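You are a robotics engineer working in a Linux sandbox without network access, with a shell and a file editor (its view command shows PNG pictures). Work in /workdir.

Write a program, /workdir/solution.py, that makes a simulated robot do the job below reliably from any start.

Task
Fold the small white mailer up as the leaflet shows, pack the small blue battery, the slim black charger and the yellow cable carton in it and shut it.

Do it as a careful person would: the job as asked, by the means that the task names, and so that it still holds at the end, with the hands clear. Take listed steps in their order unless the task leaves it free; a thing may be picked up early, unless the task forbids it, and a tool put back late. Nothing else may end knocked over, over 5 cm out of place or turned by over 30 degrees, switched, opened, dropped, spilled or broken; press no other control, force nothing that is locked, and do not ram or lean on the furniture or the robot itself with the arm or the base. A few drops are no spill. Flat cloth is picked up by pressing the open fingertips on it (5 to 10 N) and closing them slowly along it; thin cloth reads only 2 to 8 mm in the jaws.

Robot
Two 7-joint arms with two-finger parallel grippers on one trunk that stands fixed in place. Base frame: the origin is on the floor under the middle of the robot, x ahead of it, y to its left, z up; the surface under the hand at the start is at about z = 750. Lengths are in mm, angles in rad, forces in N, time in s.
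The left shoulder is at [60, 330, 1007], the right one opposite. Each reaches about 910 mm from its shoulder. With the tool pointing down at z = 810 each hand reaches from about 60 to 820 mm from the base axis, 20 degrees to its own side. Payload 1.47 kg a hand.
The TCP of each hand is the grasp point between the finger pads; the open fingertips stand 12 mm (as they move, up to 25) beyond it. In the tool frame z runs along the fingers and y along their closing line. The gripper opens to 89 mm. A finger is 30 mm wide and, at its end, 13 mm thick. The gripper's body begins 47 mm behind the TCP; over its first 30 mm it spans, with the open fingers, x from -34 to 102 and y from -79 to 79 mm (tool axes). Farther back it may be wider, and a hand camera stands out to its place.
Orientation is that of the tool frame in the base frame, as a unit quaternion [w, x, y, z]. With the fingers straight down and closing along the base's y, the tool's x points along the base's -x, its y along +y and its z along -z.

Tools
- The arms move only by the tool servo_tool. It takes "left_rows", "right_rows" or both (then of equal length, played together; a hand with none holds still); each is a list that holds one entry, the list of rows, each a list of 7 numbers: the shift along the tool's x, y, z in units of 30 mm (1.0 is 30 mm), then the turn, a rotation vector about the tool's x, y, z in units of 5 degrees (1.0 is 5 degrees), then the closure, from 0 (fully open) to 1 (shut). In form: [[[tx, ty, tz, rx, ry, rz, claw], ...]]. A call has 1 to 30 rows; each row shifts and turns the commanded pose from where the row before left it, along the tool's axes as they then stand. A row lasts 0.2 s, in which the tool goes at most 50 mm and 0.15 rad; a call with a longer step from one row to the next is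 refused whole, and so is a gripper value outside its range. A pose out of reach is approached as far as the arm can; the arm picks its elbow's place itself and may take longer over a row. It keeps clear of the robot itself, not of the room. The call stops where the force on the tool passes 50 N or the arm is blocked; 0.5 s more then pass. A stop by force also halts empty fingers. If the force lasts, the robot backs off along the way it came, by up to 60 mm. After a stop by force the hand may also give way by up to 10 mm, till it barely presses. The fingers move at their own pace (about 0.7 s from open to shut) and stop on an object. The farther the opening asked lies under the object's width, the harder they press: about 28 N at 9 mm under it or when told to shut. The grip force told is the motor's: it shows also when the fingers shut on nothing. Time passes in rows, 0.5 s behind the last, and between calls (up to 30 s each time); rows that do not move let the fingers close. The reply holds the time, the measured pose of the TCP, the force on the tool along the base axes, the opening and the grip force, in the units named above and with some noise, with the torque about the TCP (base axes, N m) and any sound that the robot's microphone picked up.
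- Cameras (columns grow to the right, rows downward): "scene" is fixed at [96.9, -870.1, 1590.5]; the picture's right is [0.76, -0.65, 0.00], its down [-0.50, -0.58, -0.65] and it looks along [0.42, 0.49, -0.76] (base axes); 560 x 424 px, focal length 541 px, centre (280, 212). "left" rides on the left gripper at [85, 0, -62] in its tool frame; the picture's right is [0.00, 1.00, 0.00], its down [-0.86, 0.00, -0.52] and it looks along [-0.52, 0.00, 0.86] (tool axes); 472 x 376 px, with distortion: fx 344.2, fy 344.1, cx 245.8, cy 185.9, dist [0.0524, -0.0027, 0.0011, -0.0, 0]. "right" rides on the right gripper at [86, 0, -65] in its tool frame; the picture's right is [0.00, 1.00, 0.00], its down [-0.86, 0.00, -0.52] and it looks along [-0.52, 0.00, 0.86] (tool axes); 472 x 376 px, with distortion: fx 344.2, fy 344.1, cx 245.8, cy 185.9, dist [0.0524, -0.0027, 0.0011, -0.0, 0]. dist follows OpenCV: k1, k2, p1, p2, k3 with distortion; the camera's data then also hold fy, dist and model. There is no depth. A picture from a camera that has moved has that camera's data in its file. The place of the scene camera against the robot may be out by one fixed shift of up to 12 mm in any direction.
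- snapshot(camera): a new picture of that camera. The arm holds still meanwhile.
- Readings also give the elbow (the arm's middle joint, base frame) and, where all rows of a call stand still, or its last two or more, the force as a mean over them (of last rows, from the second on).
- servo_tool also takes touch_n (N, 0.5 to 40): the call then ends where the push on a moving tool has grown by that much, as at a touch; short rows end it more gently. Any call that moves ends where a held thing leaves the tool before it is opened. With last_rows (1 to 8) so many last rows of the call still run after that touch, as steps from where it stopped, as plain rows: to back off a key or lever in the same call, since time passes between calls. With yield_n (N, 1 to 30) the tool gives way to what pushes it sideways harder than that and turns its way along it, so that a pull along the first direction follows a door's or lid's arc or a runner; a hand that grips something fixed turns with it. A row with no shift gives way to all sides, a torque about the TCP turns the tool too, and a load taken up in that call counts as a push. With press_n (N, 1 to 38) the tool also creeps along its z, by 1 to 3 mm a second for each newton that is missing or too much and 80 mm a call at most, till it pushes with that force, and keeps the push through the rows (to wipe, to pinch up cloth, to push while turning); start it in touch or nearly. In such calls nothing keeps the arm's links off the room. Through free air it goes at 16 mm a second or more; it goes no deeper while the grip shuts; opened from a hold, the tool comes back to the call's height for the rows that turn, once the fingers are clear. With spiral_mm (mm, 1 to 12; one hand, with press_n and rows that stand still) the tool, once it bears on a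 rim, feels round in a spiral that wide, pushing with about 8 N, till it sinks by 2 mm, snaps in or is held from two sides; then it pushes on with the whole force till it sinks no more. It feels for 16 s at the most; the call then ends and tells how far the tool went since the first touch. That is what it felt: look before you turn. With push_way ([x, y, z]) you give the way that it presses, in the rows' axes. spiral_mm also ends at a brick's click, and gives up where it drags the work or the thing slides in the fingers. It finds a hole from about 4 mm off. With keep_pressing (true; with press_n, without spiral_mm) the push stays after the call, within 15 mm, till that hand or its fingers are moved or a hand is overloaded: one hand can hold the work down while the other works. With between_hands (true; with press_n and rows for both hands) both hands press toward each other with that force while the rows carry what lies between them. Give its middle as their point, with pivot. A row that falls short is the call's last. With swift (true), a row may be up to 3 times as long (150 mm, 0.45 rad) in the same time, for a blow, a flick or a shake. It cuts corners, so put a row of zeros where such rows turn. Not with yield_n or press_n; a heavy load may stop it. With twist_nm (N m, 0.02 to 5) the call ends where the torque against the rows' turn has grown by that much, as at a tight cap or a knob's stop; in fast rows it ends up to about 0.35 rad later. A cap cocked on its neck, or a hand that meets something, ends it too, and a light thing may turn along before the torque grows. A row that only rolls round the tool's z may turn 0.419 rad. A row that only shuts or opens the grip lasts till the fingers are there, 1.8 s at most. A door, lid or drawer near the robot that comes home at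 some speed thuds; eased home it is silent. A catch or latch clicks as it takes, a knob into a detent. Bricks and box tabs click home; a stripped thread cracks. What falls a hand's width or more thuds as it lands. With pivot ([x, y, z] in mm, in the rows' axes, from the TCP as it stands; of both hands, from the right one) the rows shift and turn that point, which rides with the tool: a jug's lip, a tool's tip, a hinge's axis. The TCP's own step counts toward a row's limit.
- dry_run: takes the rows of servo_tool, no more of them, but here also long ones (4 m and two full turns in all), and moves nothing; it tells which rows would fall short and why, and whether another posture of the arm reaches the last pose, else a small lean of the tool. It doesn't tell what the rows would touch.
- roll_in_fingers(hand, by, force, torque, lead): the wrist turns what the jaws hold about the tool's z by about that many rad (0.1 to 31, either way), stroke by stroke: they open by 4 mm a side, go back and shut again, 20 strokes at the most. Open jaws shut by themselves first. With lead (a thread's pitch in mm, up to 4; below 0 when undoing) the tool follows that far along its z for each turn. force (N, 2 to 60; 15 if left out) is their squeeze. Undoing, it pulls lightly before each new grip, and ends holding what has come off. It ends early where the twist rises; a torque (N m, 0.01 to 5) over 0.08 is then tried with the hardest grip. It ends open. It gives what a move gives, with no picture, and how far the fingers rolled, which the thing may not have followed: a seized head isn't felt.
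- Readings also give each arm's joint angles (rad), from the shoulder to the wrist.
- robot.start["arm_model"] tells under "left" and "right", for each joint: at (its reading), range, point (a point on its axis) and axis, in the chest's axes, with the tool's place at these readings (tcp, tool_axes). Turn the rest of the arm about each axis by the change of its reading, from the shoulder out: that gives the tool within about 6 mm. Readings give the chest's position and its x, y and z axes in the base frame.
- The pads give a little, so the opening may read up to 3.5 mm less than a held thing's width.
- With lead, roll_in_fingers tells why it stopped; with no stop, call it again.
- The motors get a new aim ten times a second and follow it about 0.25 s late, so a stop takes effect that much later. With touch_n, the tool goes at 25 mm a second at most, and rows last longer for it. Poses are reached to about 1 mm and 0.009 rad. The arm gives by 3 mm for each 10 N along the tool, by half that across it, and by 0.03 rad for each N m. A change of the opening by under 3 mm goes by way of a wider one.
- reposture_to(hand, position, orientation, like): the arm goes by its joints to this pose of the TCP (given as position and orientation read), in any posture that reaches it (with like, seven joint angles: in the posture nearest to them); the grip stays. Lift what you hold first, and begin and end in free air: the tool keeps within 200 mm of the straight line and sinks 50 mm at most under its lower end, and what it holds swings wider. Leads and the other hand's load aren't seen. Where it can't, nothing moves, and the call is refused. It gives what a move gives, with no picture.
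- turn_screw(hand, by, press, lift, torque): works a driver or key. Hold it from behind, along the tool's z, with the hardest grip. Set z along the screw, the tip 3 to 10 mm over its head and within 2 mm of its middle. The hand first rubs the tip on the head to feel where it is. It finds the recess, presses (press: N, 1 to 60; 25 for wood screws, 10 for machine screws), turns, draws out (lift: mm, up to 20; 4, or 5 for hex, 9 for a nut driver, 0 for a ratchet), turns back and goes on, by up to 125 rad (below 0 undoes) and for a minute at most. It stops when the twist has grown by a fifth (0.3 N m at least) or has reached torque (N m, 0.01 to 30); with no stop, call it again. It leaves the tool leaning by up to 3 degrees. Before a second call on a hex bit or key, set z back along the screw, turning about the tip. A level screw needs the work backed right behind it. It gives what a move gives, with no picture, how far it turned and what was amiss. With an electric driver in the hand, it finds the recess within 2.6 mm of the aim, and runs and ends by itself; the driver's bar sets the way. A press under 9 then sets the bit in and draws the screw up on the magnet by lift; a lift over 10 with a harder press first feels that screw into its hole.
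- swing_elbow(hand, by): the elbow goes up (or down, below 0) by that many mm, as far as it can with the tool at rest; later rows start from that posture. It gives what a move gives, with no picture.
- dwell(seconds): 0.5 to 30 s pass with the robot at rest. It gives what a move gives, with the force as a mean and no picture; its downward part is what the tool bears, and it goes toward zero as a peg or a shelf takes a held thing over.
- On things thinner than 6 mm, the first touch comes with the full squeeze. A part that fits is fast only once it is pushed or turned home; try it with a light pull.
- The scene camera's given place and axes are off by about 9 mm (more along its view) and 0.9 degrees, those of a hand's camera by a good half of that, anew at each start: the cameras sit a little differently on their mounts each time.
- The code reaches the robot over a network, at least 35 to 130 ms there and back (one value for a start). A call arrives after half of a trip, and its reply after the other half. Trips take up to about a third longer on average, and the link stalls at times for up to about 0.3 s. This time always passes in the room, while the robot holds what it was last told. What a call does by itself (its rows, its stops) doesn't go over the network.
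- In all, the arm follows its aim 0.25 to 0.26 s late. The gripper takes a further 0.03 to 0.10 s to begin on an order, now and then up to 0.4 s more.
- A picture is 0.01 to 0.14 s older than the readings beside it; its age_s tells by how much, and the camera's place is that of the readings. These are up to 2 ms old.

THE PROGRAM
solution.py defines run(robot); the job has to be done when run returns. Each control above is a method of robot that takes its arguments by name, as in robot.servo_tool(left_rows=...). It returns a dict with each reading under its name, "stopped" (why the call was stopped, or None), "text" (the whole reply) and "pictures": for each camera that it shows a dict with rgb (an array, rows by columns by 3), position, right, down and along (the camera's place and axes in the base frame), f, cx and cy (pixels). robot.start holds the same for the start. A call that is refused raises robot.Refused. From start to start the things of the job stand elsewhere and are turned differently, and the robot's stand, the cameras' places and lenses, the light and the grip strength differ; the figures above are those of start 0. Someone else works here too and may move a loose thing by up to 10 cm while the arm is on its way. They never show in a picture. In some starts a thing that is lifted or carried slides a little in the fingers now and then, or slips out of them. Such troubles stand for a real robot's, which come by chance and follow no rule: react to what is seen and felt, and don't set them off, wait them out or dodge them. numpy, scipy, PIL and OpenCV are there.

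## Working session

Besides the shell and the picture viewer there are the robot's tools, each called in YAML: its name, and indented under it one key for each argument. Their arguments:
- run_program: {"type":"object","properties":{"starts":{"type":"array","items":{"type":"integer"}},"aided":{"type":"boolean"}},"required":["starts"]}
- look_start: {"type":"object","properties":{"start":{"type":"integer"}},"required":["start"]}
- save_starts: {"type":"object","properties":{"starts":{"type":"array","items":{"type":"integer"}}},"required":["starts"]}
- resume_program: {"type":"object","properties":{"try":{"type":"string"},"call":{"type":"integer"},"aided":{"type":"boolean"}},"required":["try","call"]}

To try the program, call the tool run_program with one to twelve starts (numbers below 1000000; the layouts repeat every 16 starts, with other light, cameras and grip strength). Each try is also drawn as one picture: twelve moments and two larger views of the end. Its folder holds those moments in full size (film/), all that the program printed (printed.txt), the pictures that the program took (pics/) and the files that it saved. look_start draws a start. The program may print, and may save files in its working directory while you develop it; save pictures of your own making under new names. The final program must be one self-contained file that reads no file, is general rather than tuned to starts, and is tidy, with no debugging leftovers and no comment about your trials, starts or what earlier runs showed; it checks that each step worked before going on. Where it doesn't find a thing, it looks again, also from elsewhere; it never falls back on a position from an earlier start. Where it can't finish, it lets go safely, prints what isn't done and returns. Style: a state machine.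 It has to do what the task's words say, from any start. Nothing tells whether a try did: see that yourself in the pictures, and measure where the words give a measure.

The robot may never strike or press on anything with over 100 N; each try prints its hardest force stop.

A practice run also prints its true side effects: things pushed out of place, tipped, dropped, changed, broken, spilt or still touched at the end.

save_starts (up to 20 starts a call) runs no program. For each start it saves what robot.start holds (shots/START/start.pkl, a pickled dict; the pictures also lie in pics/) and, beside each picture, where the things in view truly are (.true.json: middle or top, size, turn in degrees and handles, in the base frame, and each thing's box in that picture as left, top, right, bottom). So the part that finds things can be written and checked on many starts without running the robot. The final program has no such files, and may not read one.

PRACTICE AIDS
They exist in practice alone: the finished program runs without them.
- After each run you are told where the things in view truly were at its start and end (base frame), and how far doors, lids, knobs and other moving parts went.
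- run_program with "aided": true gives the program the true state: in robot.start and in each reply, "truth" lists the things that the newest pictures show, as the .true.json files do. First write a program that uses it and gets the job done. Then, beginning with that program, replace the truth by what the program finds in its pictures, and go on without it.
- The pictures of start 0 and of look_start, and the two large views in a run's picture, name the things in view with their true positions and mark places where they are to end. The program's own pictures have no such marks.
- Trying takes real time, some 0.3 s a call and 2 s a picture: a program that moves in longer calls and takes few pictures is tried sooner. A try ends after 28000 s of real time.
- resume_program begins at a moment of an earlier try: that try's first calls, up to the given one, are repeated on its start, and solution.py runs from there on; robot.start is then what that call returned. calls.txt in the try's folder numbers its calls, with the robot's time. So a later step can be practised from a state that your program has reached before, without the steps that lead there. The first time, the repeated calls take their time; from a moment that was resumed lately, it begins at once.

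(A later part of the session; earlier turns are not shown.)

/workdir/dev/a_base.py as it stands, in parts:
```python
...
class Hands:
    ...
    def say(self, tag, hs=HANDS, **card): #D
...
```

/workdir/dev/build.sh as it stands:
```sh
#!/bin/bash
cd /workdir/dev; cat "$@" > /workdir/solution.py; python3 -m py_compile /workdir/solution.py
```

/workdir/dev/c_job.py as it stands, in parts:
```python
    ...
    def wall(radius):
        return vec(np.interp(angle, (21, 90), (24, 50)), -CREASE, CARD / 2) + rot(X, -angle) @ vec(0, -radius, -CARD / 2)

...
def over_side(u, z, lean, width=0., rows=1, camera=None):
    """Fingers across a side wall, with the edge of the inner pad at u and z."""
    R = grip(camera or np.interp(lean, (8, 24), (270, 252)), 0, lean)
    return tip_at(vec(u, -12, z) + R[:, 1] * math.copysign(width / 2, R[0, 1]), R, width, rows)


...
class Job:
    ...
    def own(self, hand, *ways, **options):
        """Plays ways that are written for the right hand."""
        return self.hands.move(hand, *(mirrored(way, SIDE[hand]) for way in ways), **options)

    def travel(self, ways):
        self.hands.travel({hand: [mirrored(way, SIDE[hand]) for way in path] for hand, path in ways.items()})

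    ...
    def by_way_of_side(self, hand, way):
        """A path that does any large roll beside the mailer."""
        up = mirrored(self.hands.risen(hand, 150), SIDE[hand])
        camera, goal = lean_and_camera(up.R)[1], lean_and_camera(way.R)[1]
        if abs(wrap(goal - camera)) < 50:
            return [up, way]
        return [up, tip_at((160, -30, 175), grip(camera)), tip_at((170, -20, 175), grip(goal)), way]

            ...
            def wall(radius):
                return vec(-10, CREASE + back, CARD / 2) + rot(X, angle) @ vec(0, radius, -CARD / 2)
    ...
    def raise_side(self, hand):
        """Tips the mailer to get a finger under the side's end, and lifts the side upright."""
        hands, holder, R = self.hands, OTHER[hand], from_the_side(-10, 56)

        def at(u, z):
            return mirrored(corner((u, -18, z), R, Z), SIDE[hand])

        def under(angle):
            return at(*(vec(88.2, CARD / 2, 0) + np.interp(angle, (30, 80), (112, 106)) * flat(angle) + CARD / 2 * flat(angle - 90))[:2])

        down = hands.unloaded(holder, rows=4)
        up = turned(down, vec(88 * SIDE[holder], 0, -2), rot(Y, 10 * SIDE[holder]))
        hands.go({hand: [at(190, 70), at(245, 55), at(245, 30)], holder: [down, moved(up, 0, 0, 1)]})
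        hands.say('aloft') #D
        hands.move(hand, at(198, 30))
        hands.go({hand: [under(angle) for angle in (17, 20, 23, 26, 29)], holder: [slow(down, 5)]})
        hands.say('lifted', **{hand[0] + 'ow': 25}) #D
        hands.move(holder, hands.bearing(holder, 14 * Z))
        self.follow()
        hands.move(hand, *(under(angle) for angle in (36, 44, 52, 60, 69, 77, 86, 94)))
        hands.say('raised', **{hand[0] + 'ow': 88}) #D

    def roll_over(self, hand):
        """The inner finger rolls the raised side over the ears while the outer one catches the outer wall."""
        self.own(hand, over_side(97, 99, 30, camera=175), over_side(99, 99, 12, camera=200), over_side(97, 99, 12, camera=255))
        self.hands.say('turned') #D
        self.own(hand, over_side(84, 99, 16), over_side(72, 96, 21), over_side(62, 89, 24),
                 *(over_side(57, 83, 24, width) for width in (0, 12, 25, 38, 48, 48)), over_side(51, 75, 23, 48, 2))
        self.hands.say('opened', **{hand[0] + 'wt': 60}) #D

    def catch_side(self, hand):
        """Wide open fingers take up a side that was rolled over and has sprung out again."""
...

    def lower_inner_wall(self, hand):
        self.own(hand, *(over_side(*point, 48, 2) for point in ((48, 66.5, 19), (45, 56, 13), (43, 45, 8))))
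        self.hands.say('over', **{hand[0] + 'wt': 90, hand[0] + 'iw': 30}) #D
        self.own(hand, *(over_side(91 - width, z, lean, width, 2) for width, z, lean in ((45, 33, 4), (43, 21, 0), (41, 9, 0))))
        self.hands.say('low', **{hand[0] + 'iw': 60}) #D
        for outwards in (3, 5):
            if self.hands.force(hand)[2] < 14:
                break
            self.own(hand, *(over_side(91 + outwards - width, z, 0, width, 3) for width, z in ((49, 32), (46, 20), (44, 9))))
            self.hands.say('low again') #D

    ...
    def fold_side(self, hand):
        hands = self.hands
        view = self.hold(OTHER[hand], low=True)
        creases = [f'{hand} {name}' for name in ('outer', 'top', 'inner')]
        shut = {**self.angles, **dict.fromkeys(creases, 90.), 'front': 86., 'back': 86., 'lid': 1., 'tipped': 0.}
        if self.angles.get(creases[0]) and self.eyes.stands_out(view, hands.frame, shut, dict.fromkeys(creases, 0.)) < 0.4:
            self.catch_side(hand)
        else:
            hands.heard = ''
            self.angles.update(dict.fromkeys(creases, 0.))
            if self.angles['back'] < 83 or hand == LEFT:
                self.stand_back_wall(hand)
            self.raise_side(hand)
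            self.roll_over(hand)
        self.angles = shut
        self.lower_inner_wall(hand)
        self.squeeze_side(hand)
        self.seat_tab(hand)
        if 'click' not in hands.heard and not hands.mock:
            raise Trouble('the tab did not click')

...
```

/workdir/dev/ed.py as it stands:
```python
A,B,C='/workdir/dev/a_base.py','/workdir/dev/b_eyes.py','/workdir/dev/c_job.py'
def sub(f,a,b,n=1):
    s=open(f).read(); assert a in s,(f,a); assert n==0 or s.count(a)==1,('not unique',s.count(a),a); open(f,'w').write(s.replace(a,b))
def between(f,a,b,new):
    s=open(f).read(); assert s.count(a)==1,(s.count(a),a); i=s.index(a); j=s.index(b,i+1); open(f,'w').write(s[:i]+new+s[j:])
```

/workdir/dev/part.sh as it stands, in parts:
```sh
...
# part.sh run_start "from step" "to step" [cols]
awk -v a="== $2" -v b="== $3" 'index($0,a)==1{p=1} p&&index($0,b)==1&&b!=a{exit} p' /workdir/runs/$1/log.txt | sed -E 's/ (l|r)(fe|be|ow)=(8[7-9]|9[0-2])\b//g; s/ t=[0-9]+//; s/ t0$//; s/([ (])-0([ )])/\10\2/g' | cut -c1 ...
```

resume_program:
  try: "070_start60"
  call: 180
  aided: true

```text
start 60: the program ran to its end; ended at 747 s after 131 calls; force stops 2, the hardest at 52 N; side effects: none; picture: runs/074_start60/film.png
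truly, at the start (base frame, mm): small white mailer middle [432.0, 64.0, 751.0], turned -77.0 degrees; small blue battery middle [669.0, 242.0, 759.0], turned 46.0 degrees; small white mailer inside top [436.0, 65.0, 753.0], turned -77.0 degrees; slim black charger middle [610.0, -81.0, 758.0], turned 92.0 degrees; yellow cable carton middle [590.0, -194.0, 758.0], turned -111.0 degrees; small white mailer left outer wall middle [405.0, 181.0, 751.0], turned to -0.0 degrees (shut 90.0, open 0.0); small white mailer left wall top middle [398.0, 215.0, 751.0], turned to -0.0 degrees (shut 90.0, open 0.0); small white mailer left back ear middle [488.0, 187.0, 751.0], turned to 0.0 degrees (shut 90.0, open 0.0); small white mailer left inner wall middle [390.0, 248.0, 751.0], turned to -0.0 degrees (shut 90.0, open 0.0); small white mailer left front ear middle [329.0, 151.0, 751.0], turned to -0.0 degrees (shut 90.0, open 0.0); small white mailer back wall middle [513.0, 82.0, 751.0], turned to -0.0 degrees (shut 90.0, open 0.0); small white mailer left lid wing middle [570.0, 198.0, 751.0], turned to 0.0 degrees (shut 90.0, open 0.0); small white mailer front wall middle [351.0, 45.0, 751.0], turned to 0.0 degrees (shut 90.0, open 0.0); small white mailer lid middle [592.0, 100.0, 751.0], turned to -0.0 degrees (shut 90.0, open 0.0); small white mailer right inner wall middle [474.0, -120.0, 751.0], turned to -0.0 degrees (shut 90.0, open 0.0); small white mailer right wall top middle [466.0, -87.0, 751.0], turned to -0.0 degrees (shut 90.0, open 0.0)
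truly, at the end (base frame, mm): small white mailer middle [392.0, 54.0, 751.0], turned -89.0 degrees; small blue battery middle [669.0, 242.0, 759.0], turned 46.0 degrees; small white mailer inside top [396.0, 54.0, 753.0], turned -89.0 degrees; slim black charger middle [609.0, -98.0, 758.0], turned 113.0 degrees; yellow cable carton middle [590.0, -194.0, 758.0], turned -111.0 degrees; small white mailer tuck flap middle [440.0, 55.0, 942.0], turned to 0.8 degrees (shut 90.0, open 0.0); small white mailer right lid wing middle [445.0, -44.0, 864.0], turned to -1.1 degrees (shut 90.0, open 0.0); small white mailer lid middle [442.0, 56.0, 864.0], turned to 0.1 degrees (shut 90.0, open 0.0); small white mailer right inner wall middle [396.0, -78.0, 829.0], turned to 29.6 degrees (shut 90.0, open 0.0); small white mailer left lid wing middle [439.0, 156.0, 864.0], turned to 1.0 degrees (shut 90.0, open 0.0); small white mailer left wall top middle [390.0, 139.0, 815.0], turned to 86.1 degrees (shut 90.0, open 0.0); small white mailer right wall top middle [396.0, -83.0, 795.0], turned to 31.8 degrees (shut 90.0, open 0.0); small white mailer right front ear middle [363.0, -30.0, 783.0], turned to 92.8 degrees (shut 90.0, open 0.0); small white mailer left front ear middle [359.0, 139.0, 783.0], turned to 89.4 degrees (shut 90.0, open 0.0); small white mailer right back ear middle [423.0, -30.0, 781.0], turned to 90.0 degrees (shut 90.0, open 0.0); small white mailer front wall middle [338.0, 53.0, 783.0], turned to 85.3 degrees (shut 90.0, open 0.0)
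truly, parts that move: small white mailer left outer wall turns from 90 (shut) to 0 (open) degrees: -0 at the start, -0 to 90.8 on the way, 89.6 at the end; small white mailer left wall top turns from 90 (shut) to 0 (open) degrees: -0 at the start, -0 to 95.8 on the way, 86.1 at the end; small white mailer left back ear turns from 90 (shut) to 0 (open) degrees: 0 at the start, -42.5 to 172 on the way, 89.5 at the end; small white mailer left inner wall turns from 90 (shut) to 0 (open) degrees: -0 at the start, -0 to 106.6 on the way, 93.2 at the end; small white mailer left front ear turns from 90 (shut) to 0 (open) degrees: -0 at the start, -29.2 to 172 on the way, 89.4 at the end; small white mailer back wall turns from 90 (shut) to 0 (open) degrees: -0 at the start, -0 to 153.2 on the way, 91 at the end; small white mailer left lid wing turns from 90 (shut) to 0 (open) degrees: 0 at the start, 0 to 1.4 on the way, 1 at the end; small white mailer front wall turns from 90 (shut) to 0 (open) degrees: 0 at the start, 0 to 147.7 on the way, 85.3 at the end
```

```bash
cd /workdir; sed -E 's/ (liw|lwt|lbe|lfe|low|fw|bw)=-?[0-9]+//g; s/ l\([^)]*\)F\([^)]*\)(w[0-9.]+)?//; s/ tabl\([^)]*\)//; s/ M\(.*y-?[0-9]+//; s/ t=[0-9]+//' runs/074_start60/log.txt | grep -v "look\|pinched\|released\|sq eased" | cut -c1-120 | head -50
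```

```text
[2] begin r(65 -11 43)F(0 -1 2)w48.3 rbe=97 rfe=98 riw=20 row=91 rwt=94 t0
[8] withdrawn r(84 -12 223)F(1 -1 -1)w64.5 rbe=92 rfe=94 riw=7 row=51 rwt=48 t0
== go
[20] held r(183 -39 190)F(1 1 0) rfe=94 riw=7 t0
   stands out right outer 16737 1929.0 9762.0
[29] beside r(114 -24 68)F(-0 -1 -0)w80.5 rbe=92 rfe=94 riw=8 row=63 rwt=59 t0
[30] caught r(71 -25 72)F(1 -1 -0)w80.5 rbe=92 rfe=94 riw=7 row=86 rwt=52 t0
   ODD 31 ['stopped in row 6 (right hand): the force on the tool passed its limit at 50 N (the readings are from after t
TROUBLE the arm stopped (stopped in row 6 (right hand): the force on the tool passed its limit at 50 N (the readings are
[31] trouble r(66 -18 73)F(1 1 3)w52.2 rbe=95 rfe=96 riw=13 row=58 rwt=97 t0
== go
[50] held r(183 -38 190)F(0 0 1) rfe=96 riw=7 t1
   stands out right outer 16873 1965.0 9855.0
[56] beside r(113 -26 69)F(0 -0 0)w80.2 rbe=89 rfe=96 riw=7 row=60 rwt=64 t1
[57] caught r(70 -24 71)F(2 -0 0)w80.2 rbe=89 rfe=96 riw=7 row=87 rwt=57 t0
[58] opened r(69 -19 68)F(2 -0 3)w53.6 rbe=89 rfe=97 riw=7 row=66 rwt=98 t0
[59] over r(62 -12 52)F(-2 -7 20)w51.1 rbe=127 rfe=118 riw=68 row=83 rwt=47 t0 tabr(30.4 49.9)
   ODD 60 ['stopped in row 6 (right hand): the force on the tool passed its limit at 52 N (the readings are from after t
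TROUBLE the arm stopped (stopped in row 6 (right hand): the force on the tool passed its limit at 52 N (the readings are
[60] trouble r(49 -10 49)F(-2 -0 7)w42.1 rbe=123 rfe=96 riw=76 row=82 rwt=41 t0 tabr(32.6 48.8)
   REFUSED it found no way there; nothing moved
   REFUSED it found no way there; nothing moved
== go
   POSTURE [-21. -14.  61. 120.  16.  65. 210.] [-61. -70.  65. 114.  65. 103. 175.]
   POSTURE [-19. -13.  59. 120.  16.  65. 198.] [-48. -43.  72. 117.  45.  81. 176.]
   REFUSED it found no way there; nothing moved
   POSTURE [-21. -13.  61. 120.  15.  65. 211.] [-62. -73.  64. 114.  67. 105. 175.]
   POSTURE [-19. -14.  59. 121.  16.  65. 199.] [-49. -46.  72. 118.  47.  82. 175.]
[91] held r(183 -38 189)F(-0 1 0) rfe=92 t0 tabr(71.2 90.6)
   stands out right outer 16836 1786.0 9941.0
[100] beside r(114 -25 68)F(0 0 1)w80.0 rbe=92 rfe=92 riw=50 row=52 rwt=47 t0 tabr(71.7 90.8)
[101] caught r(70 -25 72)F(0 -0 0)w80.0 rbe=92 rfe=92 riw=50 row=85 rwt=47 t0 tabr(25.1 67.4)
[102] opened r(71 -20 65)F(1 -1 3)w52.9 rbe=92 rfe=88 riw=58 row=45 rwt=62 t0 tabr(68.6 68.9)
[103] over r(70 -12 42)F(4 -2 4)w52.5 rbe=101 rfe=102 riw=58 row=50 rwt=62 t0 tabr(63.8 67.8)
[104] low r(73 -10 21)F(4 -10 26)w48.5 rbe=111 rfe=107 riw=55 row=52 rwt=64 t0 tabr(60.8 67.5)
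[105] low again r(72 -11 20)F(2 -5 23)w50.8 rbe=96 rfe=102 riw=58 row=52 rwt=61 t0 tabr(61.5 67.6)
[106] low again r(73 -11 20)F(2 -8 23)w50.8 rbe=94 rfe=101 riw=59 row=52 rwt=60 t0 tabr(61.5 67.5)
[108] squeezed r(83 -10 20)F(2 -8 30)w42.2 rbe=87 rfe=92 riw=64 row=48 rwt=56 t0 tabr(66.4 67.9)
[111] squeezed r(83 -9 20)F(0 -5 29)w36.9 rbe=88 rfe=95 riw=66 row=43 rwt=56 t0 tabr(71.8 67.5)
[114] squeezed r(84 -9 21)F(4 -5 29)w33.0 rbe=91 rfe=94 riw=67 row=39 rwt=57 t0 tabr(75.6 67.0)
TROUBLE the side wall was not in the fingers
[117] trouble r(82 -10 96)F(2 -2 -6)w36.4 rfe=93 riw=8 row=84 rwt=10 t3
   REFUSED it found no way there; nothing moved
   POSTURE [-27. -14.  66. 126.  15.  60. 194.] [-46. -38.  76. 124.  39.  71. 175.]
```

```bash
cd /workdir && PYTHONPATH=dev python3 - <<'E'
from ed import *
s=open(C).read()
a=s.index("    def roll_over(self, hand):"); b=s.index("    def lower_inner_wall(self, hand):")
s=s[:a]+'''    def raise_side_again(self, hand):
        """Pushes a side upright that was rolled over and has sprung out again."""
        self.travel({hand: self.by_way_of_side(hand, over_side(175, 140, 12, camera=255))})
        self.own(hand, *(over_side(u, z, 12, camera=255) for u, z in ((175, 68), (145, 72), (120, 88), (97, 97))), step=15)
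        self.hands.say('turned') #D

    def roll_over(self, hand):
        """The inner finger rolls the raised side over the ears while the outer one catches the outer wall."""
        self.own(hand, over_side(84, 99, 16), over_side(72, 96, 21), over_side(62, 89, 24),
                 *(over_side(57, 83, 24, width) for width in (0, 12, 25, 38, 48, 48)), over_side(51, 75, 23, 48, 2))
        self.hands.say('opened', **{hand[0] + 'wt': 60}) #D

'''+s[b:]
open(C,'w').write(s)
sub(C, """        hands.say('raised', **{hand[0] + 'ow': 88}) #D
""", """        hands.say('raised', **{hand[0] + 'ow': 88}) #D
        self.own(hand, over_side(97, 99, 30, camera=175), over_side(99, 99, 12, camera=200), over_side(97, 99, 12, camera=255))
        hands.say('turned') #D
""")
sub(C, "self.catch_side(hand)", "self.raise_side_again(hand)")
sub(C, """            self.roll_over(hand)
        self.angles = shut
""", """        self.angles = shut
        self.roll_over(hand)
""")
E
dev/build.sh a_base.py b_eyes.py c_job.py x2.py
```

```text
(no output)
```

resume_program:
  try: "070_start60"
  call: 180
  aided: true

```text
start 60: the program ran to its end; ended at 1010 s after 130 calls; force stops 0; side effects: none; picture: runs/075_start60/film.png
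truly, at the start (base frame, mm): small white mailer middle [432.0, 64.0, 751.0], turned -77.0 degrees; small blue battery middle [669.0, 242.0, 759.0], turned 46.0 degrees; small white mailer inside top [436.0, 65.0, 753.0], turned -77.0 degrees; slim black charger middle [610.0, -81.0, 758.0], turned 92.0 degrees; yellow cable carton middle [590.0, -194.0, 758.0], turned -111.0 degrees; small white mailer left outer wall middle [405.0, 181.0, 751.0], turned to -0.0 degrees (shut 90.0, open 0.0); small white mailer left wall top middle [398.0, 215.0, 751.0], turned to -0.0 degrees (shut 90.0, open 0.0); small white mailer left back ear middle [488.0, 187.0, 751.0], turned to 0.0 degrees (shut 90.0, open 0.0); small white mailer left inner wall middle [390.0, 248.0, 751.0], turned to -0.0 degrees (shut 90.0, open 0.0); small white mailer left front ear middle [329.0, 151.0, 751.0], turned to -0.0 degrees (shut 90.0, open 0.0); small white mailer back wall middle [513.0, 82.0, 751.0], turned to -0.0 degrees (shut 90.0, open 0.0); small white mailer left lid wing middle [570.0, 198.0, 751.0], turned to 0.0 degrees (shut 90.0, open 0.0); small white mailer front wall middle [351.0, 45.0, 751.0], turned to 0.0 degrees (shut 90.0, open 0.0); small white mailer lid middle [592.0, 100.0, 751.0], turned to -0.0 degrees (shut 90.0, open 0.0); small white mailer right inner wall middle [474.0, -120.0, 751.0], turned to -0.0 degrees (shut 90.0, open 0.0); small white mailer right wall top middle [466.0, -87.0, 751.0], turned to -0.0 degrees (shut 90.0, open 0.0)
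truly, at the end (base frame, mm): small white mailer middle [392.0, 58.0, 751.0], turned -90.0 degrees; small blue battery middle [669.0, 242.0, 759.0], turned 46.0 degrees; small white mailer inside top [396.0, 58.0, 753.0], turned -90.0 degrees; slim black charger middle [609.0, -98.0, 758.0], turned 113.0 degrees; yellow cable carton middle [590.0, -194.0, 758.0], turned -111.0 degrees; small white mailer tuck flap middle [450.0, 59.0, 942.0], turned to 0.6 degrees (shut 90.0, open 0.0); small white mailer right lid wing middle [448.0, -41.0, 864.0], turned to 0.2 degrees (shut 90.0, open 0.0); small white mailer lid middle [448.0, 59.0, 864.0], turned to 0.3 degrees (shut 90.0, open 0.0); small white mailer right inner wall middle [392.0, -71.0, 833.0], turned to 11.0 degrees (shut 90.0, open 0.0); small white mailer left lid wing middle [447.0, 159.0, 864.0], turned to 0.7 degrees (shut 90.0, open 0.0); small white mailer left wall top middle [392.0, 144.0, 815.0], turned to 86.7 degrees (shut 90.0, open 0.0); small white mailer right wall top middle [392.0, -75.0, 799.0], turned to 43.0 degrees (shut 90.0, open 0.0); small white mailer right front ear middle [361.0, -24.0, 783.0], turned to 96.2 degrees (shut 90.0, open 0.0); small white mailer right back ear middle [422.0, -26.0, 782.0], turned to 91.8 degrees (shut 90.0, open 0.0); small white mailer left front ear middle [360.0, 143.0, 783.0], turned to 89.4 degrees (shut 90.0, open 0.0); small white mailer front wall middle [338.0, 58.0, 783.0], turned to 85.6 degrees (shut 90.0, open 0.0)
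truly, parts that move: small white mailer left outer wall turns from 90 (shut) to 0 (open) degrees: -0 at the start, -0 to 89.5 on the way, 89.5 at the end; small white mailer left wall top turns from 90 (shut) to 0 (open) degrees: -0 at the start, -0 to 87.5 on the way, 86.7 at the end; small white mailer left back ear turns from 90 (shut) to 0 (open) degrees: 0 at the start, 0 to 89.4 on the way, 89.4 at the end; small white mailer left inner wall turns from 90 (shut) to 0 (open) degrees: -0 at the start, -0 to 92.6 on the way, 92.6 at the end; small white mailer left front ear turns from 90 (shut) to 0 (open) degrees: -0 at the start, -0 to 89.4 on the way, 89.4 at the end; small white mailer back wall turns from 90 (shut) to 0 (open) degrees: -0 at the start, -0 to 87.6 on the way, 87.6 at the end; small white mailer left lid wing turns from 90 (shut) to 0 (open) degrees: 0 at the start, 0 to 1.3 on the way, 0.7 at the end; small white mailer front wall turns from 90 (shut) to 0 (open) degrees: 0 at the start, 0 to 85.9 on the way, 85.6 at the end
```

```bash
cd /workdir; sed -E 's/ (liw|lwt|lbe|lfe|low|fw|bw)=-?[0-9]+//g; s/ l\([^)]*\)F\([^)]*\)(w[0-9.]+)?//; s/ tabl\([^)]*\)//; s/ M\(.*y-?[0-9]+//; s/ t=[0-9]+//' runs/075_start60/log.txt | grep -v "look\|pinched\|released\|sq eased" | cut -c1-110 | head -24
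```

```text
[2] begin r(65 -11 43)F(0 -1 2)w48.3 rfe=98 riw=20 row=91 rwt=94 t0
[8] withdrawn r(83 -12 224)F(0 -0 -0)w64.3 rfe=94 riw=7 row=51 rwt=48 t0
== go
[20] held r(184 -38 190)F(-0 0 -0) rfe=94 riw=7 t0
   stands out right outer 17278 2363.0 9906.0
[26] turned r(97 -13 97)F(-0 -0 0) rfe=94 riw=7 row=70 rwt=51 t0
[27] opened r(75 -19 70)F(6 -4 14)w49.4 rfe=105 riw=10 row=47 rwt=105 t0
[28] over r(67 -12 44)F(0 -1 4)w50.1 rfe=138 riw=12 row=58 rwt=101 t0
   ODD 29 ['stopped in row 6 (right hand): the held thing left the tool; the commanded pose is now the measure
[31] low r(68 -10 21)F(4 -6 26)w48.0 rfe=123 riw=14 row=56 rwt=99 t0
[32] low again r(69 -12 20)F(3 -7 24)w50.8 rfe=120 riw=14 row=56 rwt=98 t0
[33] low again r(70 -11 20)F(2 -7 24)w50.8 rfe=116 riw=17 row=56 rwt=96 t0
[35] squeezed r(78 -10 21)F(1 -8 29)w43.3 rfe=106 riw=18 row=52 rwt=96 t0
[38] squeezed r(77 -9 23)F(1 -9 32)w36.9 rfe=104 riw=22 row=50 rwt=93 t0
[41] squeezed r(78 -8 23)F(1 -9 32)w35.0 rfe=103 riw=21 row=48 rwt=95 t0
TROUBLE the side wall was not in the fingers
[44] trouble r(77 -10 96)F(2 -2 -6)w36.2 rfe=96 riw=3 row=88 rwt=15 t3
== go
[60] held r(182 -38 190)F(-0 1 1) rfe=96 riw=9 t1
   stands out right outer 16977 2945.0 9099.0
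[66] turned r(96 -13 97)F(1 0 0) rfe=96 riw=10 row=68 rwt=51 t1
[67] opened r(74 -18 70)F(6 -4 11)w48.6 rbe=97 rfe=98 riw=14 row=44 rwt=103 t0
[68] over r(66 -11 47)F(2 -0 10)w50.0 rbe=142 rfe=140 riw=15 row=57 rwt=99 t0
   ODD 69 ['stopped in row 6 (right hand): the held thing left the tool; the commanded pose is now the measure
```

```bash
cd /workdir && cat dev/build.sh && dev/build.sh a_base.py b_eyes.py c_job.py && wc -l solution.py dev/a_base.py dev/b_eyes.py dev/c_job.py && ls runs | tail -8
```

```text
#!/bin/bash
cd /workdir/dev; cat "$@" > /workdir/solution.py; python3 -m py_compile /workdir/solution.py
  1780 solution.py
   475 dev/a_base.py
   325 dev/b_eyes.py
   980 dev/c_job.py
  3560 total
070_start61
070_start62
070_start63
071_start59
072_start59
073_start59
074_start60
075_start60
```

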